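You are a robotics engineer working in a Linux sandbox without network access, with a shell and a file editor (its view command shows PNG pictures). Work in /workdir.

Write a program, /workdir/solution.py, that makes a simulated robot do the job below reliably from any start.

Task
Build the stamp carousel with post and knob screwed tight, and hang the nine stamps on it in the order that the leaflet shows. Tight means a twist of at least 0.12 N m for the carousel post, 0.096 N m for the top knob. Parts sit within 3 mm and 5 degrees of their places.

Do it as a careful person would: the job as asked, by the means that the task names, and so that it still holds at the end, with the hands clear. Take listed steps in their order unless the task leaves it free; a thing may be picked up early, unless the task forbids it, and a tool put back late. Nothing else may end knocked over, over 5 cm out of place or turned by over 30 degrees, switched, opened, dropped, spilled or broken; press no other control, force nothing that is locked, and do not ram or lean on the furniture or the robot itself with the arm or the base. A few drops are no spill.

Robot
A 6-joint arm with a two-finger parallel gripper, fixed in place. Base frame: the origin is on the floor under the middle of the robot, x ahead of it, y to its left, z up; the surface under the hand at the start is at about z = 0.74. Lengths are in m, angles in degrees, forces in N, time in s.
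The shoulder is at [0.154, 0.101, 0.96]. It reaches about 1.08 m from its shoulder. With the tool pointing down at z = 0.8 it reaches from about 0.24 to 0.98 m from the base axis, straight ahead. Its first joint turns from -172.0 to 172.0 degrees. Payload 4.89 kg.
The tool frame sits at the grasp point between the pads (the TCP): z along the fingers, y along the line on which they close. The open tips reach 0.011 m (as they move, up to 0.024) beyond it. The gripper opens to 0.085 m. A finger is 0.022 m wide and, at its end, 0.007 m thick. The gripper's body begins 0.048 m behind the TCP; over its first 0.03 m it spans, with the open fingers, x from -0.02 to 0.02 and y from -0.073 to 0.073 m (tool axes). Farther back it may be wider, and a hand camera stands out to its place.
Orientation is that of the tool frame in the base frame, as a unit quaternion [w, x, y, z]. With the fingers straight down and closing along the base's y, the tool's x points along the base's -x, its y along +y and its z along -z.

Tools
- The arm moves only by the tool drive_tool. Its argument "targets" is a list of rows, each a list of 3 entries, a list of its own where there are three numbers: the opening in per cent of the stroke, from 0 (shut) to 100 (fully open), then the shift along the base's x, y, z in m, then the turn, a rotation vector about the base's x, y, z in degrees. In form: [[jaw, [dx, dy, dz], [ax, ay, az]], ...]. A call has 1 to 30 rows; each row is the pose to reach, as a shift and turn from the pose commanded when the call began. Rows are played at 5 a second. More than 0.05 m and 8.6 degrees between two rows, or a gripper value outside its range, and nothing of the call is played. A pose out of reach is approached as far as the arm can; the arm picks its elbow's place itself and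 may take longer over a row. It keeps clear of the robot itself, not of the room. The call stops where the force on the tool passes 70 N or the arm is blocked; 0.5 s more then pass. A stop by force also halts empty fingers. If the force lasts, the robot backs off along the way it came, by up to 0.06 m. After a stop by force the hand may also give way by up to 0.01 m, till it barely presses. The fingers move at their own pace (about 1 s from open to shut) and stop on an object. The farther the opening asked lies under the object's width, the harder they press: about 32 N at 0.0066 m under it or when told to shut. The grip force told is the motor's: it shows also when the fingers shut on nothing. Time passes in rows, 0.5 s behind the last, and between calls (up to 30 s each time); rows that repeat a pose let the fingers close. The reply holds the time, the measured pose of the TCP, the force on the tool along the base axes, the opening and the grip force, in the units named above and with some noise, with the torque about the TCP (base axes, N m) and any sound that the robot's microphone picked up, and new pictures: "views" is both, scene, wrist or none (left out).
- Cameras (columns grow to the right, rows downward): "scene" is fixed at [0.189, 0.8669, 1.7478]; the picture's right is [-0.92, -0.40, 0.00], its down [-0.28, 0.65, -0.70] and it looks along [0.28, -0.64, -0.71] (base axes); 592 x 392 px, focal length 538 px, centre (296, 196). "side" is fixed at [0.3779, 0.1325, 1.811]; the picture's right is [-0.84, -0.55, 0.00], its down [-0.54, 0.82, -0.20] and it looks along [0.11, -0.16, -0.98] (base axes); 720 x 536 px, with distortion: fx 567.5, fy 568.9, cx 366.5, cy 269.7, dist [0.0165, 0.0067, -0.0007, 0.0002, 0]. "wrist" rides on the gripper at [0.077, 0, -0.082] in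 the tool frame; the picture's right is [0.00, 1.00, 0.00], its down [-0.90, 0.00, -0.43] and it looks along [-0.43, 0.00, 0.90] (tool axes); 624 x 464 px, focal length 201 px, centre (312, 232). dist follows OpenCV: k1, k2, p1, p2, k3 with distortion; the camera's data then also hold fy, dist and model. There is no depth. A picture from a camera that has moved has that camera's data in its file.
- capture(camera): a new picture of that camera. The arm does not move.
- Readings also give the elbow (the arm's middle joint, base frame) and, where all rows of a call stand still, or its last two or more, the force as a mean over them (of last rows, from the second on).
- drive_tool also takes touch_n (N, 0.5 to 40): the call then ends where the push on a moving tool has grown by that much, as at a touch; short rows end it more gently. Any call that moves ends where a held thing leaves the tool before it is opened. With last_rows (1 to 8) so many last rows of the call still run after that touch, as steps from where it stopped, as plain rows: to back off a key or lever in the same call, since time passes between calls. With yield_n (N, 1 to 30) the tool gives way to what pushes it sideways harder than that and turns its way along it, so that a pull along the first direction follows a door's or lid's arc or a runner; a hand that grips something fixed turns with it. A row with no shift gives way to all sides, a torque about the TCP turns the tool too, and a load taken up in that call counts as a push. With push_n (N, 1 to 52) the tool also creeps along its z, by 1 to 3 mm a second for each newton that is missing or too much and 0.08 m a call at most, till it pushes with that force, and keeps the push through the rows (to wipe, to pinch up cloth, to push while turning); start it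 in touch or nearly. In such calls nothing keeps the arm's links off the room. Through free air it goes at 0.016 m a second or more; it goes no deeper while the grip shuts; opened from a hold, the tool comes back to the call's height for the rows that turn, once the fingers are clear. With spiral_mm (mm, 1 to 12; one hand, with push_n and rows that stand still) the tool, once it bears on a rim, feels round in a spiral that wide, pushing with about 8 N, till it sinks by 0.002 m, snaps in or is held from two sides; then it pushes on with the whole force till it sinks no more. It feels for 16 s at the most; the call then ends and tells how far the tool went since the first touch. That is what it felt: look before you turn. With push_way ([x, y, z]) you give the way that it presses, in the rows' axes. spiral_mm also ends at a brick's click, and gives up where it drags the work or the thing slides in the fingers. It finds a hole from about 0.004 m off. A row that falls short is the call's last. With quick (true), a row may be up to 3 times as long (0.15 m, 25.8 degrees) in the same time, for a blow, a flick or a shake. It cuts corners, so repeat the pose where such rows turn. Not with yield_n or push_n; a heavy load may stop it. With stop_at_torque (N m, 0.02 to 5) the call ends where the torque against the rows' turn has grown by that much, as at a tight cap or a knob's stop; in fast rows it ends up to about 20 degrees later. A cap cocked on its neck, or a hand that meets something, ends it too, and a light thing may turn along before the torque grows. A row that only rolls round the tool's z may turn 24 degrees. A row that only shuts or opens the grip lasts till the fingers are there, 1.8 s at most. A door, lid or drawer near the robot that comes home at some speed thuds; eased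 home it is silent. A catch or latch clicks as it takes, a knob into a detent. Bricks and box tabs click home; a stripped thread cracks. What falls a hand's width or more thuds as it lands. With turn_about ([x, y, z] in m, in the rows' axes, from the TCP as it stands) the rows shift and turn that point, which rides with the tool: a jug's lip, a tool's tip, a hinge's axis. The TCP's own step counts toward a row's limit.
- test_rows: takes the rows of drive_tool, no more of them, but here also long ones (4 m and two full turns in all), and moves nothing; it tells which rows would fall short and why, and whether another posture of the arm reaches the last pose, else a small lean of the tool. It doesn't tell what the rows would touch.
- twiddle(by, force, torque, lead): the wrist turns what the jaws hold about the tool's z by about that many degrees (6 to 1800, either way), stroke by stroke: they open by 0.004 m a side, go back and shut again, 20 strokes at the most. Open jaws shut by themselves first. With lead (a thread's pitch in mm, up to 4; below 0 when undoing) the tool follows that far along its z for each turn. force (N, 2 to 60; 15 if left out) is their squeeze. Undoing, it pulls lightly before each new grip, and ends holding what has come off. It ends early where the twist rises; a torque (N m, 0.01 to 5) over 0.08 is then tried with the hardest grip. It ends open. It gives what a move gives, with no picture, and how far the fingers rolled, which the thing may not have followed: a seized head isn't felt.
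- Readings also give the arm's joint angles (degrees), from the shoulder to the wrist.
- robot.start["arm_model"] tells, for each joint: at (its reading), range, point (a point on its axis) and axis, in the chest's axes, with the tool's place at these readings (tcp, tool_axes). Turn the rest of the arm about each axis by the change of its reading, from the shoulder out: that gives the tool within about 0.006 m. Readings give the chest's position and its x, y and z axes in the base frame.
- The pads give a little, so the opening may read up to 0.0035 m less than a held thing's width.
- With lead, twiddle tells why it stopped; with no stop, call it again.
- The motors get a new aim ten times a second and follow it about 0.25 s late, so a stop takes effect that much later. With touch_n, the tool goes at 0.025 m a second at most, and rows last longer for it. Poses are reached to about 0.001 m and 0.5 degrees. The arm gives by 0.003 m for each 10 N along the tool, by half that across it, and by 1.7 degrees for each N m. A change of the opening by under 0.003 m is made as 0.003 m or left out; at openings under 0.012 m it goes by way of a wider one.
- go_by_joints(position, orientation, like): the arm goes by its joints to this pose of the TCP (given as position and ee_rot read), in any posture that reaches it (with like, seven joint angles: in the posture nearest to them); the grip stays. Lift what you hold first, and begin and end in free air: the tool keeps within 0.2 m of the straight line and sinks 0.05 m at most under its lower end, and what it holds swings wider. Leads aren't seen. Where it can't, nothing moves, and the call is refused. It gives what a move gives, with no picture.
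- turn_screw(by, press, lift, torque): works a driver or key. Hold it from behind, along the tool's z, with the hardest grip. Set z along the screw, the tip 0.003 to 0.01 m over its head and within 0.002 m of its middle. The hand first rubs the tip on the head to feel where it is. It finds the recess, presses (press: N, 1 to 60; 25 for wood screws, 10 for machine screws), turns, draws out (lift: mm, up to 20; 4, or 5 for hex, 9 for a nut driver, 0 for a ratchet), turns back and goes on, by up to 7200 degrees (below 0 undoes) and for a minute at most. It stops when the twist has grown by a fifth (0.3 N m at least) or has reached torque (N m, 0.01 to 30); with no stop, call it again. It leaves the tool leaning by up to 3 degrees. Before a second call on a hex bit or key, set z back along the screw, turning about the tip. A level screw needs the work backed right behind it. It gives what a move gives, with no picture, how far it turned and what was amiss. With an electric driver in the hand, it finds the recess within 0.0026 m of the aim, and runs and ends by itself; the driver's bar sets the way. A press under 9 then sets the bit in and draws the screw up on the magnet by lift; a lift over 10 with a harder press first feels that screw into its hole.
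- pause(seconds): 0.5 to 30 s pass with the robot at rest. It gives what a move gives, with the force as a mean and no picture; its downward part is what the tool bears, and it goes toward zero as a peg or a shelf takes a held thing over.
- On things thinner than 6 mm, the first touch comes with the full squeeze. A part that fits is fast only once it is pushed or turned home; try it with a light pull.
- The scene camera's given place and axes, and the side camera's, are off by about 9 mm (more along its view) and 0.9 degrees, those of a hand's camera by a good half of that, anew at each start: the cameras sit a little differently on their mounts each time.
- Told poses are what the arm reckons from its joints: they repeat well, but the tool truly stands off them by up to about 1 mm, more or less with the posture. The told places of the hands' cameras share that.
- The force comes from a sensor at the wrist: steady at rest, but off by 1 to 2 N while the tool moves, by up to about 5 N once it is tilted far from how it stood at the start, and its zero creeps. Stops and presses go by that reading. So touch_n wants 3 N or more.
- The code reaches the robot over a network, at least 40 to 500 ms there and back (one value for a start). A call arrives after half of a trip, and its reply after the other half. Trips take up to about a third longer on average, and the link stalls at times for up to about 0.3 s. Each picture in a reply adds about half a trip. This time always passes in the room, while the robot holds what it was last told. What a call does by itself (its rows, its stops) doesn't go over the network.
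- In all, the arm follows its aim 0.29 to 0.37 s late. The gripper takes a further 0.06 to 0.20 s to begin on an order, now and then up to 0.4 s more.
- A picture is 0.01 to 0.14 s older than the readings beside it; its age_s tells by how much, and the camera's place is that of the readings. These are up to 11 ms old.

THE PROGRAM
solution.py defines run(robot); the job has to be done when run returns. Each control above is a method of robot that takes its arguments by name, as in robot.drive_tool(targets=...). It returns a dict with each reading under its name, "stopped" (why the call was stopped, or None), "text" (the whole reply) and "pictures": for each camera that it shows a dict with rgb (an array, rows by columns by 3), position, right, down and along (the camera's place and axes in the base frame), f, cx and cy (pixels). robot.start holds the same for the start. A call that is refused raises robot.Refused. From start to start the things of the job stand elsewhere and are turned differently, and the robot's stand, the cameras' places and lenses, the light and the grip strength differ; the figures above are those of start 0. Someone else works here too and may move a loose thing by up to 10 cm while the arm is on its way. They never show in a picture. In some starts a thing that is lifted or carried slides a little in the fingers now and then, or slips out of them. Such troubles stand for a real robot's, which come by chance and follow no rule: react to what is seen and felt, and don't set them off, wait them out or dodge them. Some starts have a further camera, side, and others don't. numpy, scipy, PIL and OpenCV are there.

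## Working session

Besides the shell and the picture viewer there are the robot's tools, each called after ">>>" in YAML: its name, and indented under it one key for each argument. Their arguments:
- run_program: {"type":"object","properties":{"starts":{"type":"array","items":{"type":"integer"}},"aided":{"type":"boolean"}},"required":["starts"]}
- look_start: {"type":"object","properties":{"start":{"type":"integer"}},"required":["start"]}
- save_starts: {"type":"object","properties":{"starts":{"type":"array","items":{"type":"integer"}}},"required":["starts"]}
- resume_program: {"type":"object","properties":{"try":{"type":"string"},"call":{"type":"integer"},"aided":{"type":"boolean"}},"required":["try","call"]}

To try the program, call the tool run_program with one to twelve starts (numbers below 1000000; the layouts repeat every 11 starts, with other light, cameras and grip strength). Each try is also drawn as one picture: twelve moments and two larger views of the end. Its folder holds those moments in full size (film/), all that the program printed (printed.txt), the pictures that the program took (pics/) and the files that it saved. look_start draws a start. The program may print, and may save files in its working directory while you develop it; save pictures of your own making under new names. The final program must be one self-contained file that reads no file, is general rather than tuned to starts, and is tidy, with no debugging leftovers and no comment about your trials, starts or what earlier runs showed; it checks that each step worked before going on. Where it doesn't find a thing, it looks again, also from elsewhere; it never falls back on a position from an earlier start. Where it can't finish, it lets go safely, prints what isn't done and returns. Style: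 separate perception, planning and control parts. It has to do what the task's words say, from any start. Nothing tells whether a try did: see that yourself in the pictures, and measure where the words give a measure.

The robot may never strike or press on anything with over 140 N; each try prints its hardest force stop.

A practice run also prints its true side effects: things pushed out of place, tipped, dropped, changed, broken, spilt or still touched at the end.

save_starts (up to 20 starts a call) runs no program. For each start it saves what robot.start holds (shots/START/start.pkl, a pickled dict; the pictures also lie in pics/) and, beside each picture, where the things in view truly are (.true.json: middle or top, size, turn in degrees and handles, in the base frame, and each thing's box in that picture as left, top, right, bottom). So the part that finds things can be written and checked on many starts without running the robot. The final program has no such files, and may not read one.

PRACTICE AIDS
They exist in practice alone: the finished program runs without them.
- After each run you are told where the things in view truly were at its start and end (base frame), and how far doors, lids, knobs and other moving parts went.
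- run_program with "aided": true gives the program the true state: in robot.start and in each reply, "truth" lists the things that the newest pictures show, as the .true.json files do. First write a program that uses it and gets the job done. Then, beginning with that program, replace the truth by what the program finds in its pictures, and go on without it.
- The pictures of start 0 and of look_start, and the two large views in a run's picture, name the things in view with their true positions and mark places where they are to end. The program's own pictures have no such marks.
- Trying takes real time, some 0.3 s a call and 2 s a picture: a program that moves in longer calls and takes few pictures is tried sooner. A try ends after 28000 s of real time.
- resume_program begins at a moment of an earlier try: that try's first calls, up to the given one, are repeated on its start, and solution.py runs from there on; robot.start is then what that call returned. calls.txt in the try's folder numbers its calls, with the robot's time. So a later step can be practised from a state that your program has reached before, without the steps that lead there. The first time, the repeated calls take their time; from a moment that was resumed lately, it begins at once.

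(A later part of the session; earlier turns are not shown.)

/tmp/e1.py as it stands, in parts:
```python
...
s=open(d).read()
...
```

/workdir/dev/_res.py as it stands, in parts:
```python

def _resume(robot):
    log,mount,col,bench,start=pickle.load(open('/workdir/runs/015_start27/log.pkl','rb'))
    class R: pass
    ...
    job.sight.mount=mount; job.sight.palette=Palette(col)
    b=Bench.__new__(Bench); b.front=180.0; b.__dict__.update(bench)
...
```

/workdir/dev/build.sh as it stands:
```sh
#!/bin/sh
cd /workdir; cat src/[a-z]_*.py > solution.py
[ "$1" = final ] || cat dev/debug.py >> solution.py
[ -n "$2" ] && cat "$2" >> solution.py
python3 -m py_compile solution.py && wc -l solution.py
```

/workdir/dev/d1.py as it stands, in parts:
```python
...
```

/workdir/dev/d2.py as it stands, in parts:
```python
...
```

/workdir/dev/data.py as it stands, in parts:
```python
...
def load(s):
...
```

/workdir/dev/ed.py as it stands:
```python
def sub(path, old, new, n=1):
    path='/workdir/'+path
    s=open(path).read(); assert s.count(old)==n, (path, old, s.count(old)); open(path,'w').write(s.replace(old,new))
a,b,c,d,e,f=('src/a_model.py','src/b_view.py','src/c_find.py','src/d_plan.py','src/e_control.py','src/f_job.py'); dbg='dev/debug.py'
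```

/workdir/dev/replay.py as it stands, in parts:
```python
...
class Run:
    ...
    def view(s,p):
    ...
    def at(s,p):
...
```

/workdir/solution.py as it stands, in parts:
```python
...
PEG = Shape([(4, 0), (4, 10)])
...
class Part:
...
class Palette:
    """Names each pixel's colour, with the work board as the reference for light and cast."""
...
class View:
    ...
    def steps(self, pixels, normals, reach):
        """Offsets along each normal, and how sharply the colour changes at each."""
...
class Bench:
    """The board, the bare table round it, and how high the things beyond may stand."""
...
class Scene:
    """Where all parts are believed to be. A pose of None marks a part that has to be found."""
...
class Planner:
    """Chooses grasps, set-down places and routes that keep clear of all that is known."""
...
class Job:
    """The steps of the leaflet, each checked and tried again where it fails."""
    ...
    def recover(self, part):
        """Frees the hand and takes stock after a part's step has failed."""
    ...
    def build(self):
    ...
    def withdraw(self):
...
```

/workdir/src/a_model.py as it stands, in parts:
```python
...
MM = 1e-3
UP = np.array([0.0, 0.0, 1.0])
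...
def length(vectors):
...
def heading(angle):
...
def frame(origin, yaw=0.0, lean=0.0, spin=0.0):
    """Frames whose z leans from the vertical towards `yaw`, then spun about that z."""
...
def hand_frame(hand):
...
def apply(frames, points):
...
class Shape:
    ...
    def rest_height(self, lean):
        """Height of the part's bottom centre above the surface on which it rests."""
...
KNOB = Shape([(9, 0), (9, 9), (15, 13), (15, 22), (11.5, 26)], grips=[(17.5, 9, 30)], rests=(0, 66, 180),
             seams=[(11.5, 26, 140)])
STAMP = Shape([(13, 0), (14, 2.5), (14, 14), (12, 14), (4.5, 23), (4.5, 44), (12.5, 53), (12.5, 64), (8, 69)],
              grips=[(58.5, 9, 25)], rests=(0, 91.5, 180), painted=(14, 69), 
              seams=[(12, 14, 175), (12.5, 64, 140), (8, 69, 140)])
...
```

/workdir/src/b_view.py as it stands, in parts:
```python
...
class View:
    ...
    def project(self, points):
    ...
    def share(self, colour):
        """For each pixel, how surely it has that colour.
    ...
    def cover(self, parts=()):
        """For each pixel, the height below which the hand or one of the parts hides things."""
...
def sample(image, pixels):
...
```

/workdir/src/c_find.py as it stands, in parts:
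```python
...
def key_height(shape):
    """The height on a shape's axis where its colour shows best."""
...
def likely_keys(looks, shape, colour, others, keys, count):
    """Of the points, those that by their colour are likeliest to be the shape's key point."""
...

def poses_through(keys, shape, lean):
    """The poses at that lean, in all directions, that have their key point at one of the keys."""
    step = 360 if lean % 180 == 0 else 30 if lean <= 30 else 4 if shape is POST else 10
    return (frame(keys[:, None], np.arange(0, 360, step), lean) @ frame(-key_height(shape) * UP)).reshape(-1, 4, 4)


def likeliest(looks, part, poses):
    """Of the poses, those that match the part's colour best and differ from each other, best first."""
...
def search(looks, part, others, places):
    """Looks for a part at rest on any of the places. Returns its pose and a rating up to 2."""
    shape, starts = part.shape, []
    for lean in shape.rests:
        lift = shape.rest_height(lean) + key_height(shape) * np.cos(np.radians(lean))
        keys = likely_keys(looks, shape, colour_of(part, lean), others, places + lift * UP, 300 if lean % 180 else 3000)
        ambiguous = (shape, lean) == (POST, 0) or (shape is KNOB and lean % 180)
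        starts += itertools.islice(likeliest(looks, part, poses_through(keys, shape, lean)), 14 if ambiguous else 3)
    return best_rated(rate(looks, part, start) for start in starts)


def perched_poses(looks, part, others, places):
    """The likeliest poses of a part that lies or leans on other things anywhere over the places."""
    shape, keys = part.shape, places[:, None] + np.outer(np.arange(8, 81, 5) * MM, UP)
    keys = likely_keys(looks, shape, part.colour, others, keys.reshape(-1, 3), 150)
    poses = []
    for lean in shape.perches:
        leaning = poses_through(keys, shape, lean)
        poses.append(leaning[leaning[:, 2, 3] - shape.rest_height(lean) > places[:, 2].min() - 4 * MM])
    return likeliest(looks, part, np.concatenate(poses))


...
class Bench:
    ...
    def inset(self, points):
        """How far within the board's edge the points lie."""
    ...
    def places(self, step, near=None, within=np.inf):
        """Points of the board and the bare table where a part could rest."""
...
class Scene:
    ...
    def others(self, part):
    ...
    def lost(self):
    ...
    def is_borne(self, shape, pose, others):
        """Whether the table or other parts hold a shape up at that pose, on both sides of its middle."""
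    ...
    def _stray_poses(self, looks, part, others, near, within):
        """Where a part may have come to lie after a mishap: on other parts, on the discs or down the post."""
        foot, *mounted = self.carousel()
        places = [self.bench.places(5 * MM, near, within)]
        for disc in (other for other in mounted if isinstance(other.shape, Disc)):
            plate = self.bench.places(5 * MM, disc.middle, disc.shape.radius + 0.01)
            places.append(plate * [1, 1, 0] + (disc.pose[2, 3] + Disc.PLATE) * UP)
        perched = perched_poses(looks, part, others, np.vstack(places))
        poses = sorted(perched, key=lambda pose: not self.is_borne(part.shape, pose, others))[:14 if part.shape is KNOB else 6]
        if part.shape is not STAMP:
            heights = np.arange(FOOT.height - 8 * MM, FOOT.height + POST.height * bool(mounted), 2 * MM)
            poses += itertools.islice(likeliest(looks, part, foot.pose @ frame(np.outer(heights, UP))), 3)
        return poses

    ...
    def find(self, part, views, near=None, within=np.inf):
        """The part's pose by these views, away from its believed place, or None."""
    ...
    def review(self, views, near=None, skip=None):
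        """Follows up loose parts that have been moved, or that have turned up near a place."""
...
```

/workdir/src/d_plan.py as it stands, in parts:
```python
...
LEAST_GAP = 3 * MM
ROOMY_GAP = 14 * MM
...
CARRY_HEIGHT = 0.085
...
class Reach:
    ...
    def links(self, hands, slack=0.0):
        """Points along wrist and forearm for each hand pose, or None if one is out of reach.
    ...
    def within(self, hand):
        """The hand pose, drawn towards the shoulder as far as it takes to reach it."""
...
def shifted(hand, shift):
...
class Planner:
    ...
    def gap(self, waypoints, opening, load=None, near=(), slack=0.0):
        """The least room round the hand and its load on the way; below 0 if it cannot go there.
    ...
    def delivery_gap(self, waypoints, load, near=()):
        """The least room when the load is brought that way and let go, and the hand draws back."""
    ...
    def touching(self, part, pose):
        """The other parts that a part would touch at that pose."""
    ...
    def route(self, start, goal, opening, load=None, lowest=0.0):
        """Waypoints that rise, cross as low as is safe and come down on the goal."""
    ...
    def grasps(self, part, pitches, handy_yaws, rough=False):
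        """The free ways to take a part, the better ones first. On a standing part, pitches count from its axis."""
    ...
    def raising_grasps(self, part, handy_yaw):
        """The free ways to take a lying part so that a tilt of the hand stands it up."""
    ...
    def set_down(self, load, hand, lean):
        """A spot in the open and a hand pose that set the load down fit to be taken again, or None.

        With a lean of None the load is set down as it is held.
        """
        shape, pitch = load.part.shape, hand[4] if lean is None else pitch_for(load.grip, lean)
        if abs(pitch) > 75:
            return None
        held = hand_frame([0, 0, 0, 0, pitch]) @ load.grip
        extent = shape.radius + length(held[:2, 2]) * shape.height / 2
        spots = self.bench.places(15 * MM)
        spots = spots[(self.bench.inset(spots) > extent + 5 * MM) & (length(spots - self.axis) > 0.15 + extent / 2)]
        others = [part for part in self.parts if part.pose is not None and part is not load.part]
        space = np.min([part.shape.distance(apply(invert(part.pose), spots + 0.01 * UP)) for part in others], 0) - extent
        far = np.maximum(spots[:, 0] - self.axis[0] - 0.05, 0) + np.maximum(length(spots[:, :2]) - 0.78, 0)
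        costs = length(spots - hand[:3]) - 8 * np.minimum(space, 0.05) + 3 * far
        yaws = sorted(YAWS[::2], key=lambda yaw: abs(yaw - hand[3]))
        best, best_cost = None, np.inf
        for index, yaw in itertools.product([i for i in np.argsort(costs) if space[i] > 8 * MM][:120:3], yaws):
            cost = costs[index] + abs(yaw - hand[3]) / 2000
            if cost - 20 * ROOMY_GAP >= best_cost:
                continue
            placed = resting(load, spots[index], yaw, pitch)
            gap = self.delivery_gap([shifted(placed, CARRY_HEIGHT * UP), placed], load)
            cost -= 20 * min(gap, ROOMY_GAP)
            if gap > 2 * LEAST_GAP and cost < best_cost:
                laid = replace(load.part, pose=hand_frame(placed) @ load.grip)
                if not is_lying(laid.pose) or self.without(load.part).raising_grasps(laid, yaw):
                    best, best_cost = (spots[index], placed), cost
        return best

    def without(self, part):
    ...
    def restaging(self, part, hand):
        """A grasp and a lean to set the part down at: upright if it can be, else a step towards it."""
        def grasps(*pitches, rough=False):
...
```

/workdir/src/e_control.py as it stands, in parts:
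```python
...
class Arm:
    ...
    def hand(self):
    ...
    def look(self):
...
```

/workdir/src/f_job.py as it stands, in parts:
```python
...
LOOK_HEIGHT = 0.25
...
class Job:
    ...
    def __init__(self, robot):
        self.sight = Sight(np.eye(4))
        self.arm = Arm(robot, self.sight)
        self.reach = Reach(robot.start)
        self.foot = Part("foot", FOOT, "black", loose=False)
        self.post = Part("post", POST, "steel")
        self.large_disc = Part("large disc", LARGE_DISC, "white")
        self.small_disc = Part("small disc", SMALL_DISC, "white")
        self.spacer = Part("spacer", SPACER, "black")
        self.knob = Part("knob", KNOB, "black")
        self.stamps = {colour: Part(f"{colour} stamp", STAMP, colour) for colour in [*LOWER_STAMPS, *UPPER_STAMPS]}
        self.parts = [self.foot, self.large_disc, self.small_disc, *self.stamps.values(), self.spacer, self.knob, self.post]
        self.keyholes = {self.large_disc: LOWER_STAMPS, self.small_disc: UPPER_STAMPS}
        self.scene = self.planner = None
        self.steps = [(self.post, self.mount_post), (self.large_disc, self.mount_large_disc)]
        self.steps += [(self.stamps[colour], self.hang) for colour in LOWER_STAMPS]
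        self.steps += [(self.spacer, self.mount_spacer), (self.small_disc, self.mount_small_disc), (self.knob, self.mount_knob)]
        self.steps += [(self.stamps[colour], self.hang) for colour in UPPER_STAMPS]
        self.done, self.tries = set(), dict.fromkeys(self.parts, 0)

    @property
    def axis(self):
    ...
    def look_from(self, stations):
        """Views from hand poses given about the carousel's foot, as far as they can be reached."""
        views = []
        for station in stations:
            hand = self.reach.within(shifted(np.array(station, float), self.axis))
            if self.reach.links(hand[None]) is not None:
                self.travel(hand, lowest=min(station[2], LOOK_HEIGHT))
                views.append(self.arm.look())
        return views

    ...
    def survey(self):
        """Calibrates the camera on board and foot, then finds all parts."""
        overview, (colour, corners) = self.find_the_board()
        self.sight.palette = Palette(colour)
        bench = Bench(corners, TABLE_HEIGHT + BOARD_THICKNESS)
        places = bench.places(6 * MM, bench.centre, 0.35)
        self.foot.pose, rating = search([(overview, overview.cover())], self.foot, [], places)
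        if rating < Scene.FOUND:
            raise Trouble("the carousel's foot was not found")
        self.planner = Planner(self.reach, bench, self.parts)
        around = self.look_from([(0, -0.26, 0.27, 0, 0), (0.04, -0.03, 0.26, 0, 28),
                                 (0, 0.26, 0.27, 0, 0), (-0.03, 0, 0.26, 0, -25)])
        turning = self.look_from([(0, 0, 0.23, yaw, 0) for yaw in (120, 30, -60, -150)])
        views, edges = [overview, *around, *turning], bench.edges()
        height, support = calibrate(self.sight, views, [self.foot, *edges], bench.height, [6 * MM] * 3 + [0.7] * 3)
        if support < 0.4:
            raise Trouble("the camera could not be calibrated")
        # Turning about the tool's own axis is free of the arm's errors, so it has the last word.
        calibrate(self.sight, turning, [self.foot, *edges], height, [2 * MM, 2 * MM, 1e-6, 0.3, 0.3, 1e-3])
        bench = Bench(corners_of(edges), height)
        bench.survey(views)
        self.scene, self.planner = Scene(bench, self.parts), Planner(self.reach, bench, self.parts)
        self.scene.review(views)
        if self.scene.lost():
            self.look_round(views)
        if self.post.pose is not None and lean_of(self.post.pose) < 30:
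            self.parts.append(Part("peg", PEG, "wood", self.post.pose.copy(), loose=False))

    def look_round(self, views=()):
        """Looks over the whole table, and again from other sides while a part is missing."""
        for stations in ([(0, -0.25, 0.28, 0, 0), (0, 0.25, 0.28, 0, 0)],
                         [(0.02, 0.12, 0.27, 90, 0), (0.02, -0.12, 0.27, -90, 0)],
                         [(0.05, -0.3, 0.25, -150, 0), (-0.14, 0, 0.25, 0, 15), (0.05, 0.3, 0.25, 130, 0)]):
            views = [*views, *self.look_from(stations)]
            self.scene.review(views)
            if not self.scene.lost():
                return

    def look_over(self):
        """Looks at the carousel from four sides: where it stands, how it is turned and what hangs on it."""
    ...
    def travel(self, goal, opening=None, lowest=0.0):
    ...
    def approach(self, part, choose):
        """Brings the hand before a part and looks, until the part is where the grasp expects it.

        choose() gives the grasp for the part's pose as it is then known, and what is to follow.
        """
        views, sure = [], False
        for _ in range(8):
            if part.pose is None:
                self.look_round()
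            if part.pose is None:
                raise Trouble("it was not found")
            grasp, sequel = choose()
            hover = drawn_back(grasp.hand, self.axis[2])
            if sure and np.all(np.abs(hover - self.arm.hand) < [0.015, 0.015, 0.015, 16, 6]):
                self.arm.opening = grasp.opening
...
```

View /workdir/viz/a.png

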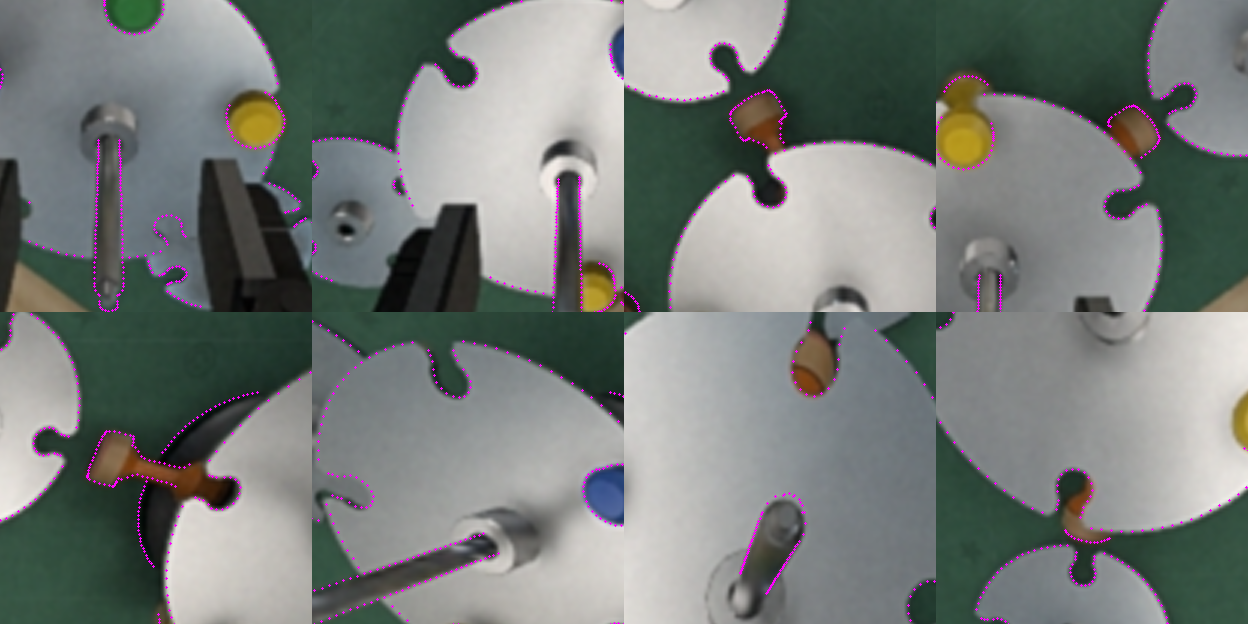

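```bash
cd /workdir && cat > /tmp/e9.py <<'E'
exec(open('/workdir/dev/ed.py').read())
sub(c,'''    """The likeliest poses of a part that lies or leans on other things anywhere over the places."""''',
'''    """For each lean, the likeliest poses of a part that lies on other things anywhere over the places."""''')
sub(c,'''    poses = []
    for lean in shape.perches:
        leaning = poses_through(keys, shape, lean)
        poses.append(leaning[leaning[:, 2, 3] - shape.rest_height(lean) > places[:, 2].min() - 4 * MM])
    return likeliest(looks, part, np.concatenate(poses))
''','''    for lean in shape.perches:
        poses = poses_through(keys, shape, lean)
        yield likeliest(looks, part, poses[poses[:, 2, 3] - shape.rest_height(lean) > places[:, 2].min() - 4 * MM])
''')
sub(c,'''        perched = perched_poses(looks, part, others, np.vstack(places))
        poses = sorted(perched, key=lambda pose: not self.is_borne(part.shape, pose, others))[:14 if part.shape is KNOB else 6]
''','''        poses = []
        for leaning in perched_poses(looks, part, others, np.vstack(places)):
            poses += sorted(leaning, key=lambda pose: not self.is_borne(part.shape, pose, others))[:2]
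''')
sub(c,'others, keys.reshape(-1, 3), 150)','others, keys.reshape(-1, 3), 300)')
E
python3 /tmp/e9.py && python3 dev/d2.py && python3 dev/d1.py 020_start47 020_start44 020_start45 013_start27 2>&1 | cut -c1-130
```

```text
6 found 0.94 [0.7312, -0.1013, 0.7737] lean 95 ERR [3.2, 12.7, 4.7] tilt 72 lik 0.61 True
  true 1.58 [0.729, -0.1126, 0.7704] lean 67 ERR [1.0, 1.4, 1.4] tilt 72 lik 0.82 True
8 found 1.06 [0.7334, -0.1016, 0.7725] lean 100 ERR [5.4, 12.4, 3.5] tilt 72 lik 0.60 True
  true 1.59 [0.729, -0.1127, 0.7706] lean 67 ERR [1.0, 1.3, 1.6] tilt 72 lik 0.82 True
013_start27 10 post 1.43 [0.6684, -0.1021, 0.7674] lean 83 ERR [-0.6, -1.1, 0.4] tilt 83 15s
020_start44 20 teal stamp 1.80 [0.4982, -0.0786, 0.7797] lean 0 ERR [0.2, -0.6, -0.3] tilt 0 1s
020_start44 31 large disc 1.43 [0.5569, 0.033, 0.8175] lean 50 ERR [-0.1, -1.0, -1.5] tilt 52 4s
020_start45 10 post 1.31 [0.6044, -0.0272, 0.7648] lean 101 ERR [-1.6, 0.8, 1.8] tilt 99 13s
020_start47 11 post 1.71 [0.8428, -0.1627, 0.8354] lean 0 ERR [0.8, 1.3, 0.4] tilt 0 4s
020_start47 37 yellow stamp 1.80 [0.6783, -0.3199, 0.7809] lean 0 ERR [1.3, 1.1, 0.9] tilt 0 1s
020_start47 47 orange stamp 0.94 [0.7312, -0.1013, 0.7737] lean 95 ERR [3.2, 12.7, 4.7] tilt 72 5s
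020_start47 342 green stamp 1.14 [0.8584, -0.1503, 0.7598] lean 92 ERR [1.4, 1.7, 0.8] tilt 92 5s
020_start47 402 red stamp 1.70 [0.7701, 0.101, 0.7594] lean 91 ERR [1.1, 1.0, 0.4] tilt 92 1s
020_start47 417 spacer 1.69 [0.6569, 0.1366, 0.7562] lean 89 ERR [0.9, 0.6, -0.8] tilt 90 1s
020_start47 432 small disc 1.71 [0.7233, -0.1429, 0.7866] lean 31 ERR [1.3, 0.1, 0.6] tilt 31 1s
020_start47 450 knob 1.60 [0.7466, -0.2709, 0.7594] lean 0 ERR [1.6, 1.1, 0.4] tilt 0 1s
020_start47 475 pink stamp 1.47 [0.5525, 0.1347, 0.7553] lean 96 ERR [1.5, 0.7, -0.7] tilt 97 6s
```

```bash
cd /workdir && cat > dev/d3.py <<'E'
exec(open('/workdir/dev/replay.py').read())
r=Run('020_start47'); T=r.at(108).stamps['orange'].pose.copy()
j=r.at(53); q=r.P['orange']; q.pose=None; j.scene.upset=True; others=j.scene.others(q)
views=[r.view(p) for p in range(48,54)]; looks=[(v,v.cover(others)) for v in views]
key=T[:3,3]+key_height(STAMP)*T[:3,2]; print(key)
places=r.bench.places(5*MM); keys=(places[:,None]+np.outer(np.arange(8,81,5)*MM,UP)).reshape(-1,3)
keys=likely_keys(looks,STAMP,'orange',others,keys,100000); d=length(keys-key); print(len(keys),np.flatnonzero(d<6*MM)[:5], keys[:8])
for v,c in looks: print(sample(c,v.project(key)),sample(v.share('orange'),v.project(key)))
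E
python3 dev/d3.py
```

```text
[ 0.73318855 -0.08994189  0.77713236]
324 [] [[ 0.72334686 -0.12831223  0.7694038 ]
 [ 0.72334686 -0.12831223  0.7744038 ]
 [ 0.72334686 -0.12831223  0.7644038 ]
 [ 0.72334686 -0.12331223  0.8094038 ]
 [ 0.72334686 -0.12831223  0.7794038 ]
 [ 0.72834686 -0.12331223  0.7544038 ]
 [ 0.72834686 -0.12831223  0.7644038 ]
 [ 0.72834686 -0.12331223  0.7594038 ]]
0.8314038 0.0
0.8314038 0.0
0.8314038 0.0
0.8314038 0.0
0.8314038 0.9805067
0.8314038 0.0
```

```bash
cd /workdir && cat > /tmp/e10.py <<'E'
exec(open('/workdir/dev/ed.py').read())
sub(c,'''def poses_through(keys, shape, lean):
    """The poses at that lean, in all directions, that have their key point at one of the keys."""''','''def poses_through(keys, shape, lean, height):
    """The poses at that lean, in all directions, that have that height of their axis at one of the keys."""''')
sub(c,'@ frame(-key_height(shape) * UP))','@ frame(-height * UP))')
sub(c,'poses_through(keys, shape, lean)), 14','poses_through(keys, shape, lean, key_height(shape))), 14')
sub(c,'''    for lean in shape.perches:
        poses = poses_through(keys, shape, lean)
''','''    heights = [key_height(shape)] + [shape.painted[0] + 3 * MM] * (shape is STAMP)
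    for lean in shape.perches:
        poses = np.concatenate([poses_through(keys, shape, lean, height) for height in heights])
''')
sub(c,'others, keys.reshape(-1, 3), 300)','others, keys.reshape(-1, 3), 200)')
sub(f,'''            hand = self.reach.within(shifted(np.array(station, float), self.axis))
            if self.reach.links(hand[None]) is not None:
                self.travel(hand, lowest=min(station[2], LOOK_HEIGHT))
                views.append(self.arm.look())
''','''            hand = self.reach.within(shifted(np.array(station, float), self.axis))
            if self.planner.gap([hand, hand], self.arm.opening) > LEAST_GAP:
                self.travel(hand, lowest=min(station[2], LOOK_HEIGHT))
                views.append(self.arm.look())
''')
sub(f,'''        """Looks over the whole table, and again from other sides while a part is missing."""
        for stations in ([(0, -0.25, 0.28, 0, 0), (0, 0.25, 0.28, 0, 0)],
                         [(0.02''','''        """Looks over the whole table, and again from other sides while a part is missing. Returns all views."""
        under_disc = [(*-0.17 * heading(yaw)[:2], 0.17, yaw, 30) for yaw in (-100, 0, 100) if not self.large_disc.loose]
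        for stations in ([(0, -0.25, 0.28, 0, 0), (0, 0.25, 0.28, 0, 0)], under_disc,
                         [(0.02''')
sub(f,'''            views = [*views, *self.look_from(stations)]
            self.scene.review(views)
            if not self.scene.lost():
                return
''','''            views = [*views, *self.look_from(stations)]
            self.scene.review(views)
            if not self.scene.lost():
                break
        return views
''')
sub(f,'''        views, sure = [], False
''','''        views, sure = self.sightings.pop(part, []), False
''')
sub(f,'''            self.look_round(views)

    def next_step''','''            self.sightings = {part: self.look_round(views)}

    def next_step''')
sub(f,'''        self.done, self.tries = set(), dict.fromkeys(self.parts, 0)
''','''        self.done, self.tries = set(), dict.fromkeys(self.parts, 0)
        self.sightings = {}
''')
E
python3 /tmp/e10.py && python3 dev/d2.py; cat dev/res.sh; grep -n "RECOVER" runs/020_start{44,45,48,52}/log.txt | cut -c1-150
```

```text
6 found 1.58 [0.729, -0.1126, 0.7705] lean 67 ERR [1.0, 1.4, 1.5] tilt 72 lik 0.82 True
  true 1.58 [0.729, -0.1126, 0.7704] lean 67 ERR [1.0, 1.4, 1.4] tilt 72 lik 0.82 True
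8 found 1.60 [0.7289, -0.1127, 0.7706] lean 67 ERR [0.9, 1.3, 1.6] tilt 72 lik 0.82 True
  true 1.59 [0.729, -0.1127, 0.7706] lean 67 ERR [1.0, 1.3, 1.6] tilt 72 lik 0.82 True
#!/bin/sh
# usage: res.sh try pic 'python code using job'
cd /workdir
cat > dev/_res.py <<EOF

def _resume(robot):
    log,mount,col,bench,start=pickle.load(open('/workdir/runs/$1/log.pkl','rb'))
    class R: pass
    r0=robot.start; robot.start=dict(start); job=Job(robot); job.arm.reply=r0 if 'ee_rot' in r0 else log[$2-1][0]; job.arm.opening=job.arm.reply['width']
    job.sight.mount=mount; job.sight.palette=Palette(col)
    b=Bench.__new__(Bench); b.front=180.0; b.__dict__.update(bench)
    q,parts,load=log[$2-1]
    for name,pose,loose in parts:
        if name not in [x.name for x in job.parts]: job.parts.append(Part('peg',PEG,'wood'))
        x=[x for x in job.parts if x.name==name][0]; x.pose=pose; x.loose=loose
        if not loose: job.done.add(x)
    job.scene=Scene(b,job.parts); job.planner=Planner(job.reach,b,job.parts)
    P={p.name.replace(' stamp',''):p for p in job.parts}
    if load:
        x=P[load[0].replace(' stamp','')]; job.arm.load=Load(x,load[1],job.arm.reply['width']); job.arm.opening=0.0
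    $3
    print([p.name for p,_ in job.steps if p not in job.done])
_run0=_resume
EOF
sh dev/build.sh dbg dev/_res.py
runs/020_start44/log.txt:56: 486.5 c107 p20 RECOVER <run_path>.Trouble: it slipped out of the fingers ['mount_large_disc', 'clear_away', 'restage', 's
runs/020_start44/log.txt:72: 586.4 c144 p31 RECOVER <run_path>.Trouble: it slipped out of the fingers ['mount_large_disc', 'slip_on', 'travel', 'move'
runs/020_start44/log.txt:83: 725.8 c190 p49 RECOVER <run_path>.Trouble: it was not found ['mount_large_disc', 'fetch', 'approach']
runs/020_start44/log.txt:94: 860.2 c234 p67 RECOVER <run_path>.Trouble: it was not found ['mount_large_disc', 'fetch', 'approach']
runs/020_start44/log.txt:105: 996.1 c278 p85 RECOVER <run_path>.Trouble: it was not found ['mount_large_disc', 'fetch', 'approach']
runs/020_start44/log.txt:116:1131.0 c322 p103 RECOVER <run_path>.Trouble: it was not found ['mount_large_disc', 'fetch', 'approach']
runs/020_start45/log.txt:21:  87.2 c25 p10 RECOVER <run_path>.Trouble: it slipped out of the fingers ['mount_post', 'screw_on', 'slip_on', 'travel', '
runs/020_start45/log.txt:36: 251.8 c70 p28 RECOVER <run_path>.Trouble: it was not found ['mount_post', 'screw_on', 'fetch', 'approach']
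runs/020_start45/log.txt:51: 435.2 c114 p46 RECOVER <run_path>.Trouble: it was not found ['mount_post', 'screw_on', 'fetch', 'approach']
runs/020_start45/log.txt:75: 707.3 c184 p75 RECOVER <run_path>.Trouble: it was not found ['mount_post', 'screw_on', 'fetch', 'approach']
runs/020_start45/log.txt:88: 879.1 c228 p93 RECOVER <run_path>.Trouble: it was not found ['mount_post', 'screw_on', 'fetch', 'approach']
runs/020_start45/log.txt:101:1047.2 c272 p111 RECOVER <run_path>.Trouble: it was not found ['mount_post', 'screw_on', 'fetch', 'approach']
runs/020_start48/log.txt:21:  76.5 c27 p10 RECOVER <run_path>.Trouble: it slipped out of the fingers ['mount_post', 'screw_on', 'slip_on', 'travel', '
runs/020_start48/log.txt:29: 134.1 c50 p17 RECOVER <run_path>.Trouble: it slipped out of the fingers ['mount_post', 'screw_on', 'slip_on', 'travel', '
runs/020_start48/log.txt:44: 288.3 c96 p35 RECOVER <run_path>.Trouble: it was not found ['mount_post', 'screw_on', 'fetch', 'approach']
runs/020_start48/log.txt:69: 553.9 c166 p64 RECOVER <run_path>.Trouble: it was not found ['mount_post', 'screw_on', 'fetch', 'approach']
runs/020_start48/log.txt:84: 713.7 c210 p82 RECOVER <run_path>.Trouble: it was not found ['mount_post', 'screw_on', 'fetch', 'approach']
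runs/020_start48/log.txt:99: 871.7 c254 p100 RECOVER <run_path>.Trouble: it was not found ['mount_post', 'screw_on', 'fetch', 'approach']
runs/020_start52/log.txt:21:  82.0 c27 p10 RECOVER <run_path>.Trouble: it slipped out of the fingers ['mount_post', 'screw_on', 'slip_on', 'travel', '
runs/020_start52/log.txt:27: 116.7 c41 p16 RECOVER <run_path>.Trouble: there is no room to take it ['mount_post', 'screw_on', 'fetch', 'approach', 'ch
runs/020_start52/log.txt:32: 171.7 c56 p23 RECOVER <run_path>.Trouble: there is no room to take it ['mount_post', 'screw_on', 'fetch', 'approach', 'ch
runs/020_start52/log.txt:37: 217.8 c71 p30 RECOVER <run_path>.Trouble: there is no room to take it ['mount_post', 'screw_on', 'fetch', 'approach', 'ch
runs/020_start52/log.txt:42: 264.1 c86 p37 RECOVER <run_path>.Trouble: there is no room to take it ['mount_post', 'screw_on', 'fetch', 'approach', 'ch
runs/020_start52/log.txt:47: 310.4 c101 p44 RECOVER <run_path>.Trouble: there is no room to take it ['mount_post', 'screw_on', 'fetch', 'approach', 'c
```

```bash
cd /workdir && cat > dev/p5.py <<'E'
exec(open('/workdir/dev/replay.py').read())
for n,p0,name in [('020_start45',10,'post'),('020_start48',17,'post'),('020_start52',10,'post'),('013_start27',10,'post'),('020_start44',31,'large disc'),('020_start47',47,'orange'),('020_start47',432,'small disc')]:
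    r=Run(n); j=r.at(p0+6); q=r.P[name]; q.pose=None; j.scene.upset=True
    q.pose=j.scene.find(q,[r.view(p) for p in range(p0+1,p0+7)]); t=time.time()
    try:
        g,lean=j.planner.restaging(q,j.arm.hand); plan=j.planner.set_down(g.load,g.hand,lean)
        print(n,name,g.hand.round(3),'h',g.height,'rough',g.load.rough,lean,'->',plan[1].round(3),'%.0fs'%(time.time()-t))
    except Trouble as e: print(n,name,e,'%.0fs'%(time.time()-t))
E
python3 dev/p5.py
```

```text
020_start45 post there is no room to take it 1s
020_start48 post [ 7.1700e-01 -3.8000e-02  7.7900e-01 -5.1625e+01 -4.0937e+01] h 0.048 rough False 0 -> [ 0.672 -0.116  0.802 30.    56.937] 0s
020_start52 post there is no room to take it 1s
013_start27 post [ 6.93000e-01 -1.23000e-01  7.75000e-01  1.40375e+02 -3.36880e+01] h 0.048 rough False 0 -> [ 0.681 -0.213  0.804 90.    49.688] 0s
020_start44 large disc [ 5.46000e-01  4.20000e-02  8.36000e-01  1.44126e+02 -2.57630e+01] h 0.019 rough False 0 -> [  0.652   0.199   0.776 150.     25.763] 0s
020_start47 orange [ 0.722 -0.141  0.776 75.524 20.   ] h 0.008280000000000001 rough True None -> [  0.768   0.141   0.777 120.     20.   ] 2s
020_start47 small disc [  0.722  -0.15    0.805 -96.253 -15.378] h 0.019 rough False 0 -> [ 0.707 -0.226  0.776 60.    15.378] 0s
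```

```bash
cd /workdir && cat > dev/p6.py <<'E'
exec(open('/workdir/dev/replay.py').read())
for n,p0,name in [('020_start45',10,'post'),('020_start52',10,'post')]:
    r=Run(n); j=r.at(p0+6); q=r.P[name]; q.pose=None; j.scene.upset=True; pl=j.planner
    q.pose=j.scene.find(q,[r.view(p) for p in range(p0+1,p0+7)])
    print(n,[o.name for o in pl.touching(q,q.pose)])
    for label,G,lean in [('raise',pl.raising_grasps(q,0),0),('plain',pl.grasps(q,(0,-15,15),[0]),None),('rough',pl.grasps(q,(0,-20,20),[0],True),None)]:
        print(label,len(G))
        for g in G[:3]:
            plan=pl.set_down(g.load,g.hand,lean); w=None
            if plan:
                try: w=pl.route(g.hand,shifted(plan[1],CARRY_HEIGHT*UP),g.load.width,g.load)
                except Trouble as e: w=str(e)
            print('  ',g.hand.round(3),g.height,plan and plan[1].round(3),w if isinstance(w,str) or w is None else len(w))
E
python3 dev/p6.py
```

```text
020_start45 ['foot']
raise 0
plain 8
   [  0.634  -0.048   0.787 -36.375  15.   ] 0.048 None None
   [  0.634  -0.048   0.787 -36.375  15.   ] 0.048 None None
   [  0.64   -0.053   0.787 -36.375 -15.   ] 0.048 None None
rough 32
   [ 5.5100e-01  1.3000e-02  7.7000e-01 -3.6375e+01  0.0000e+00] 0.15664 None None
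   [  0.662  -0.07    0.794 -36.375 -20.   ] 0.021359999999999997 None None
   [5.51000e-01 1.30000e-02 7.70000e-01 1.43625e+02 0.00000e+00] 0.15664 None None
020_start52 []
raise 0
plain 6
   [  0.815  -0.139   0.775 -56.      0.   ] 0.048 None None
   [  0.815  -0.139   0.775 124.      0.   ] 0.048 None None
   [  0.817  -0.142   0.774 -56.    -15.   ] 0.048 None None
rough 29
   [  0.8    -0.117   0.779 -56.      0.   ] 0.021359999999999997 None None
   [ 8.00e-01 -1.17e-01  7.79e-01  1.24e+02  0.00e+00] 0.021359999999999997 None None
   [  0.803  -0.122   0.778 -56.    -20.   ] 0.021359999999999997 None None
```

```bash
cd /workdir && cat > /tmp/e11.py <<'E'
exec(open('/workdir/dev/ed.py').read())
sub(d,'''        extent = shape.radius + length(held[:2, 2]) * shape.height / 2
''','''        extent = shape.radius + length(held[:2, 2]) * min(shape.height / 2, 0.035)
''')
sub(d,'''            gap = self.delivery_gap([shifted(placed, CARRY_HEIGHT * UP), placed], load)
            cost -= 20 * min(gap, ROOMY_GAP)
            if gap > 2 * LEAST_GAP and cost < best_cost:
                laid = replace(load.part, pose=hand_frame(placed) @ load.grip)
                if not''','''            laid = replace(load.part, pose=hand_frame(placed) @ load.grip)
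            gap = self.delivery_gap([shifted(placed, CARRY_HEIGHT * UP), placed], load)
            cost -= 20 * min(gap, ROOMY_GAP)
            if gap > 2 * LEAST_GAP and cost < best_cost and self.bench.inset(apply(laid.pose, shape.ends)).min() > 0:
                if not''')
E
python3 /tmp/e11.py && python3 dev/p5.py
```

```text
020_start45 post [  0.634  -0.048   0.787 -36.375  15.   ] h 0.048 rough False None -> [  0.615  -0.394   0.788 -60.     15.   ] 0s
020_start48 post [ 7.1700e-01 -3.8000e-02  7.7900e-01 -5.1625e+01 -4.0937e+01] h 0.048 rough False 0 -> [ 0.672 -0.116  0.802 30.    56.937] 0s
020_start52 post [  0.815  -0.139   0.775 -56.      0.   ] h 0.048 rough False None -> [  0.626  -0.247   0.775 -60.      0.   ] 0s
013_start27 post [ 6.93000e-01 -1.23000e-01  7.75000e-01  1.40375e+02 -3.36880e+01] h 0.048 rough False 0 -> [ 0.681 -0.213  0.804 90.    49.688] 0s
020_start44 large disc [ 5.46000e-01  4.20000e-02  8.36000e-01  1.44126e+02 -2.57630e+01] h 0.019 rough False 0 -> [  0.652   0.199   0.776 150.     25.763] 0s
020_start47 orange [ 0.722 -0.141  0.776 75.524 20.   ] h 0.008280000000000001 rough True None -> [  0.768   0.141   0.777 120.     20.   ] 2s
020_start47 small disc [  0.722  -0.15    0.805 -96.253 -15.378] h 0.019 rough False 0 -> [ 0.707 -0.226  0.776 60.    15.378] 0s
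```

```bash
cd /workdir && cat > dev/res2.py <<'E'
# usage: res2.py try:call:pic:part[:all] ...   builds a harness that resumes right after a drop
import sys,os
T={}
for a in sys.argv[1:]:
    n,call,p,part,*rest=a.split(':')
    t=float([l for l in open(f'/workdir/runs/{n}/calls.txt') if l.split()[0]==call][0].split()[1]); T[t]=(n,int(p),part,bool(rest))
open('/workdir/dev/_res.py','w').write('''

def _resume(robot):
    T=%r; n,p,name,everything=T[min(T,key=lambda t:abs(t-robot.start['t']))]
    log,mount,col,bench,start=pickle.load(open('/workdir/runs/'+n+'/log.pkl','rb'))
    r0=robot.start; robot.start=dict(start); job=Job(robot); job.arm.reply=r0; job.arm.opening=job.arm.reply['width']
    job.sight.mount=mount; job.sight.palette=Palette(col)
    b=Bench.__new__(Bench); b.front=180.0; b.__dict__.update(bench)
    q,parts,load=log[p-1]
    for nm,pose,loose in parts:
        if nm not in [x.name for x in job.parts]: job.parts.append(Part('peg',PEG,'wood'))
        x=[x for x in job.parts if x.name==nm][0]; x.pose=pose; x.loose=loose
        if not loose: job.done.add(x)
    job.scene=Scene(b,job.parts); job.planner=Planner(job.reach,b,job.parts)
    part={p.name.replace(' stamp',''):p for p in job.parts}[name]; part.pose=None
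    if not everything: job.steps=job.steps[:1+[s[0] for s in job.steps].index(part)]
    job.recover(part); job.build(); job.withdraw()
    print('left',[p.name for p,_ in job.steps if p not in job.done])
_run0=_resume
'''%T)
os.system('cd /workdir && sh dev/build.sh dbg dev/_res.py')
E
python3 dev/res2.py 020_start45:25:10:post 020_start48:50:17:post 020_start52:27:10:post 013_start27:26:10:post "020_start44:144:31:large disc" 020_start47:214:47:orange; grep -n "T={" solution.py | cut -c1-400; sed -i "s/_wrap(Job,'recover',before=lambda s,part:_p('RECOVER',traceback.format_exc().strip().split('\\\\n')\[-1\]/&/" dev/debug.py
```

```text
2244 solution.py
2229:    T={87.2: ('020_start45', 10, 'post', False), 134.1: ('020_start48', 17, 'post', False), 82.0: ('020_start52', 10, 'post', False), 82.2: ('013_start27', 10, 'post', False), 586.4: ('020_start44', 31, 'large disc', False), 653.5: ('020_start47', 47, 'orange', False)}; n,p,name,everything=T[min(T,key=lambda t:abs(t-robot.start['t']))]
```

>>> resume_program:
  try: "020_start45"
  call: 25
  aided: true

```text
start 45: the program ran to its end; ended at 499 s after 101 calls; force stops 0; side effects: none; picture: runs/021_start45/film.png
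truly, at the start (base frame, m): spacer tube middle [0.812, -0.008, 0.781], turned -90.0 degrees; large slotted disc middle [0.733, 0.102, 0.756], turned -90.0 degrees; red wooden stamp middle [0.807, -0.436, 0.78], turned 59.0 degrees; orange wooden stamp middle [0.616, 0.001, 0.78], turned -39.0 degrees; yellow wooden stamp middle [0.618, -0.217, 0.78], turned -64.0 degrees; green wooden stamp middle [0.577, 0.197, 0.78], turned -90.0 degrees; blue wooden stamp middle [0.543, -0.211, 0.78], turned -96.0 degrees; small slotted disc middle [0.737, -0.323, 0.756], turned -90.0 degrees; pink wooden stamp middle [0.597, 0.139, 0.78], turned 31.0 degrees; purple wooden stamp middle [0.831, -0.316, 0.78], turned 2.0 degrees; teal wooden stamp middle [0.602, -0.1, 0.78], turned 74.0 degrees; white wooden stamp middle [0.536, 0.145, 0.78], turned 61.0 degrees; carousel post middle [0.792, -0.213, 0.835], turned -90.0 degrees; top knob middle [0.747, -0.431, 0.759], turned 116.0 degrees; carousel foot middle [0.697, -0.098, 0.761], turned -90.0 degrees; green work board middle [0.687, -0.098, 0.748], turned -90.0 degrees
truly, at the end (base frame, m): spacer tube middle [0.812, -0.008, 0.781], turned -90.0 degrees; large slotted disc middle [0.733, 0.102, 0.756], turned -90.0 degrees; red wooden stamp middle [0.807, -0.436, 0.78], turned 59.0 degrees; orange wooden stamp middle [0.598, 0.067, 0.759], turned 163.0 degrees; yellow wooden stamp middle [0.618, -0.217, 0.78], turned -64.0 degrees; green wooden stamp middle [0.577, 0.197, 0.78], turned -90.0 degrees; blue wooden stamp middle [0.543, -0.211, 0.78], turned -96.0 degrees; small slotted disc middle [0.737, -0.323, 0.756], turned -90.0 degrees; pink wooden stamp middle [0.597, 0.139, 0.78], turned 31.0 degrees; purple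 wooden stamp middle [0.831, -0.316, 0.78], turned 2.0 degrees; teal wooden stamp middle [0.602, -0.1, 0.78], turned 74.0 degrees; white wooden stamp middle [0.536, 0.145, 0.78], turned 61.0 degrees; carousel post middle [0.697, -0.098, 0.857], turned 124.0 degrees; top knob middle [0.747, -0.431, 0.759], turned 116.0 degrees; carousel foot middle [0.697, -0.098, 0.761], turned -90.0 degrees; green work board middle [0.687, -0.098, 0.748], turned -90.0 degrees
left []
```

>>> resume_program:
  try: "020_start48"
  call: 50
  aided: true

```text
start 48: the program ran to its end; ended at 460 s after 91 calls; force stops 0; side effects: none; picture: runs/022_start48/film.png
truly, at the start (base frame, m): spacer tube middle [0.523, 0.273, 0.781], turned -42.0 degrees; large slotted disc middle [0.683, 0.252, 0.756], turned -90.0 degrees; red wooden stamp middle [0.486, -0.06, 0.78], turned -114.0 degrees; orange wooden stamp middle [0.537, 0.217, 0.78], turned -90.0 degrees; yellow wooden stamp middle [0.57, -0.045, 0.78], turned -117.0 degrees; green wooden stamp middle [0.527, 0.347, 0.78], turned -90.0 degrees; blue wooden stamp middle [0.759, 0.088, 0.78], turned -79.0 degrees; small slotted disc middle [0.648, -0.271, 0.756], turned -60.0 degrees; pink wooden stamp middle [0.515, 0.128, 0.78], turned 33.0 degrees; purple wooden stamp middle [0.523, -0.291, 0.78], turned -137.0 degrees; teal wooden stamp middle [0.493, 0.037, 0.78], turned -169.0 degrees; white wooden stamp middle [0.622, 0.393, 0.78], turned 165.0 degrees; carousel post middle [0.742, -0.063, 0.835], turned -90.0 degrees; top knob middle [0.781, -0.32, 0.753], turned 66.0 degrees; carousel foot middle [0.647, 0.052, 0.761], turned -90.0 degrees; green work board middle [0.637, 0.052, 0.748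], turned -90.0 degrees
truly, at the end (base frame, m): spacer tube middle [0.523, 0.273, 0.781], turned -42.0 degrees; large slotted disc middle [0.683, 0.252, 0.756], turned -90.0 degrees; red wooden stamp middle [0.486, -0.06, 0.78], turned -114.0 degrees; orange wooden stamp middle [0.537, 0.217, 0.78], turned -90.0 degrees; yellow wooden stamp middle [0.57, -0.045, 0.78], turned -117.0 degrees; green wooden stamp middle [0.527, 0.347, 0.78], turned -90.0 degrees; blue wooden stamp middle [0.759, 0.088, 0.78], turned -79.0 degrees; small slotted disc middle [0.648, -0.271, 0.756], turned -60.0 degrees; pink wooden stamp middle [0.515, 0.128, 0.78], turned 33.0 degrees; purple wooden stamp middle [0.523, -0.291, 0.78], turned -137.0 degrees; teal wooden stamp middle [0.493, 0.037, 0.78], turned -169.0 degrees; white wooden stamp middle [0.622, 0.393, 0.78], turned 165.0 degrees; carousel post middle [0.648, 0.052, 0.857], turned -54.0 degrees; top knob middle [0.781, -0.32, 0.753], turned 66.0 degrees; carousel foot middle [0.648, 0.052, 0.761], turned -91.0 degrees; green work board middle [0.637, 0.052, 0.748], turned -90.0 degrees
left []
```

>>> resume_program:
  try: "020_start52"
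  call: 27
  aided: true

```text
start 52: the program ran to its end; ended at 443 s after 106 calls; force stops 0; side effects: none; picture: runs/023_start52/film.png
truly, at the start (base frame, m): spacer tube middle [0.862, 0.042, 0.781], turned -90.0 degrees; large slotted disc middle [0.783, 0.152, 0.756], turned -90.0 degrees; red wooden stamp middle [0.591, -0.169, 0.78], turned 169.0 degrees; orange wooden stamp middle [0.608, 0.051, 0.78], turned -60.0 degrees; yellow wooden stamp middle [0.679, -0.184, 0.78], turned 149.0 degrees; green wooden stamp middle [0.657, 0.079, 0.78], turned 104.0 degrees; blue wooden stamp middle [0.597, -0.002, 0.78], turned -146.0 degrees; small slotted disc middle [0.787, -0.273, 0.756], turned -90.0 degrees; pink wooden stamp middle [0.663, 0.132, 0.78], turned 73.0 degrees; purple wooden stamp middle [0.844, -0.451, 0.753], turned 6.0 degrees; teal wooden stamp middle [0.885, -0.179, 0.78], turned -30.0 degrees; white wooden stamp middle [0.81, 0.354, 0.753], turned -179.0 degrees; carousel post middle [0.842, -0.163, 0.835], turned -90.0 degrees; top knob middle [0.639, -0.378, 0.759], turned 106.0 degrees
truly, at the end (base frame, m): spacer tube middle [0.862, 0.042, 0.781], turned -90.0 degrees; large slotted disc middle [0.783, 0.152, 0.756], turned -90.0 degrees; red wooden stamp middle [0.591, -0.169, 0.78], turned 169.0 degrees; orange wooden stamp middle [0.608, 0.051, 0.78], turned -60.0 degrees; yellow wooden stamp middle [0.679, -0.184, 0.78], turned 149.0 degrees; green wooden stamp middle [0.657, 0.079, 0.78], turned 104.0 degrees; blue wooden stamp middle [0.597, -0.002, 0.78], turned -146.0 degrees; small slotted disc middle [0.787, -0.273, 0.756], turned -90.0 degrees; pink wooden stamp middle [0.663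, 0.132, 0.78], turned 73.0 degrees; purple wooden stamp middle [0.844, -0.451, 0.753], turned 6.0 degrees; teal wooden stamp middle [0.885, -0.179, 0.78], turned -30.0 degrees; white wooden stamp middle [0.81, 0.354, 0.753], turned -179.0 degrees; carousel post middle [0.747, -0.048, 0.857], turned -64.0 degrees; top knob middle [0.639, -0.378, 0.759], turned 106.0 degrees; carousel foot middle [0.747, -0.048, 0.761], turned -90.0 degrees; green work board middle [0.737, -0.048, 0.748], turned -90.0 degrees
left []
```

>>> resume_program:
  try: "020_start44"
  call: 144
  aided: true

```text
start 44: the program ran to its end; ended at 1189 s after 215 calls; force stops 0; side effects: none; picture: runs/024_start44/film.png
truly, at the start (base frame, m): spacer tube middle [0.712, 0.092, 0.781], turned -90.0 degrees; large slotted disc middle [0.633, 0.202, 0.756], turned -90.0 degrees; red wooden stamp middle [0.557, -0.108, 0.78], turned 58.0 degrees; orange wooden stamp middle [0.497, 0.116, 0.78], turned 59.0 degrees; yellow wooden stamp middle [0.703, -0.398, 0.753], turned 177.0 degrees; green wooden stamp middle [0.494, 0.282, 0.78], turned -44.0 degrees; blue wooden stamp middle [0.44, 0.064, 0.78], turned -36.0 degrees; small slotted disc middle [0.637, -0.223, 0.756], turned -90.0 degrees; pink wooden stamp middle [0.517, 0.221, 0.78], turned 25.0 degrees; purple wooden stamp middle [0.467, -0.27, 0.78], turned -5.0 degrees; teal wooden stamp middle [0.499, -0.078, 0.78], turned -98.0 degrees; white wooden stamp middle [0.435, 0.35, 0.78], turned -32.0 degrees; carousel post middle [0.692, -0.113, 0.835], turned -90.0 degrees; top knob middle [0.653, -0.371, 0.753], turned -159.0 degrees; carousel foot middle [0.597, 0.002, 0.761], turned -90.0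 degrees; green work board middle [0.587, 0.002, 0.748], turned -90.0 degrees
truly, at the end (base frame, m): spacer tube middle [0.712, 0.092, 0.781], turned -90.0 degrees; large slotted disc middle [0.648, 0.247, 0.756], turned -86.0 degrees; red wooden stamp middle [0.527, -0.158, 0.78], turned 43.0 degrees; orange wooden stamp middle [0.497, 0.116, 0.78], turned 59.0 degrees; yellow wooden stamp middle [0.703, -0.398, 0.753], turned 177.0 degrees; green wooden stamp middle [0.494, 0.282, 0.78], turned -44.0 degrees; blue wooden stamp middle [0.44, 0.064, 0.78], turned -36.0 degrees; small slotted disc middle [0.637, -0.223, 0.756], turned -90.0 degrees; pink wooden stamp middle [0.517, 0.221, 0.78], turned 25.0 degrees; purple wooden stamp middle [0.467, -0.27, 0.78], turned -5.0 degrees; teal wooden stamp middle [0.468, -0.098, 0.78], turned -75.0 degrees; white wooden stamp middle [0.435, 0.35, 0.78], turned -32.0 degrees; carousel post middle [0.597, 0.002, 0.857], turned -77.0 degrees; top knob middle [0.653, -0.371, 0.753], turned -159.0 degrees; carousel foot middle [0.597, 0.002, 0.761], turned -91.0 degrees; green work board middle [0.587, 0.002, 0.748], turned -90.0 degrees
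large disc: something is in the way.
large disc: something is in the way.
large disc: something is in the way.
large disc: something is in the way.
large disc: the fingers did not close on it.
large disc: something is in the way.
left ['large disc']
```

>>> resume_program:
  try: "020_start47"
  call: 214
  aided: true

```text
start 47: the program ran to its end; ended at 874 s after 74 calls; force stops 0; side effects: none; picture: runs/025_start47/film.png
truly, at the start (base frame, m): spacer tube middle [0.641, 0.104, 0.781], turned -158.0 degrees; large slotted disc middle [0.793, 0.216, 0.756], turned -138.0 degrees; red wooden stamp middle [0.885, -0.119, 0.78], turned 111.0 degrees; orange wooden stamp middle [0.647, 0.054, 0.78], turned 149.0 degrees; yellow wooden stamp middle [0.65, -0.115, 0.78], turned 109.0 degrees; green wooden stamp middle [0.602, 0.247, 0.78], turned 176.0 degrees; blue wooden stamp middle [0.595, -0.17, 0.78], turned 168.0 degrees; small slotted disc middle [0.704, -0.216, 0.756], turned -12.0 degrees; pink wooden stamp middle [0.593, 0.145, 0.78], turned -137.0 degrees; purple wooden stamp middle [0.732, -0.336, 0.78], turned 155.0 degrees; teal wooden stamp middle [0.6, -0.291, 0.78], turned -134.0 degrees; white wooden stamp middle [0.6, 0.295, 0.78], turned 92.0 degrees; carousel post middle [0.842, -0.163, 0.835], turned -90.0 degrees; top knob middle [0.881, -0.32, 0.759], turned 14.0 degrees
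truly, at the end (base frame, m): spacer tube middle [0.641, 0.104, 0.781], turned -158.0 degrees; large slotted disc middle [0.748, -0.048, 0.838], turned -89.0 degrees; red wooden stamp middle [0.885, -0.119, 0.78], turned 111.0 degrees; orange wooden stamp middle [0.726, -0.115, 0.819], turned 59.0 degrees; yellow wooden stamp middle [0.805, -0.09, 0.819], turned 85.0 degrees; green wooden stamp middle [0.803, -0.007, 0.819], turned 109.0 degrees; blue wooden stamp middle [0.725, 0.017, 0.819], turned 168.0 degrees; small slotted disc middle [0.704, -0.217, 0.756], turned -12.0 degrees; pink wooden stamp middle [0.593, 0.145, 0.78], turned -137.0 degrees; purple wooden stamp middle [0.732, -0.336, 0.78], turned 155.0 degrees; teal wooden stamp middle [0.6, -0.291, 0.78], turned -134.0 degrees; white wooden stamp middle [0.6, 0.295, 0.78], turned 92.0 degrees; carousel post middle [0.747, -0.048, 0.857], turned -102.0 degrees; top knob middle [0.881, -0.32, 0.759], turned 14.0 degrees; carousel foot middle [0.747, -0.048, 0.761], turned -90.0 degrees; green work board middle [0.737, -0.048, 0.748], turned -90.0 degrees
left []
```

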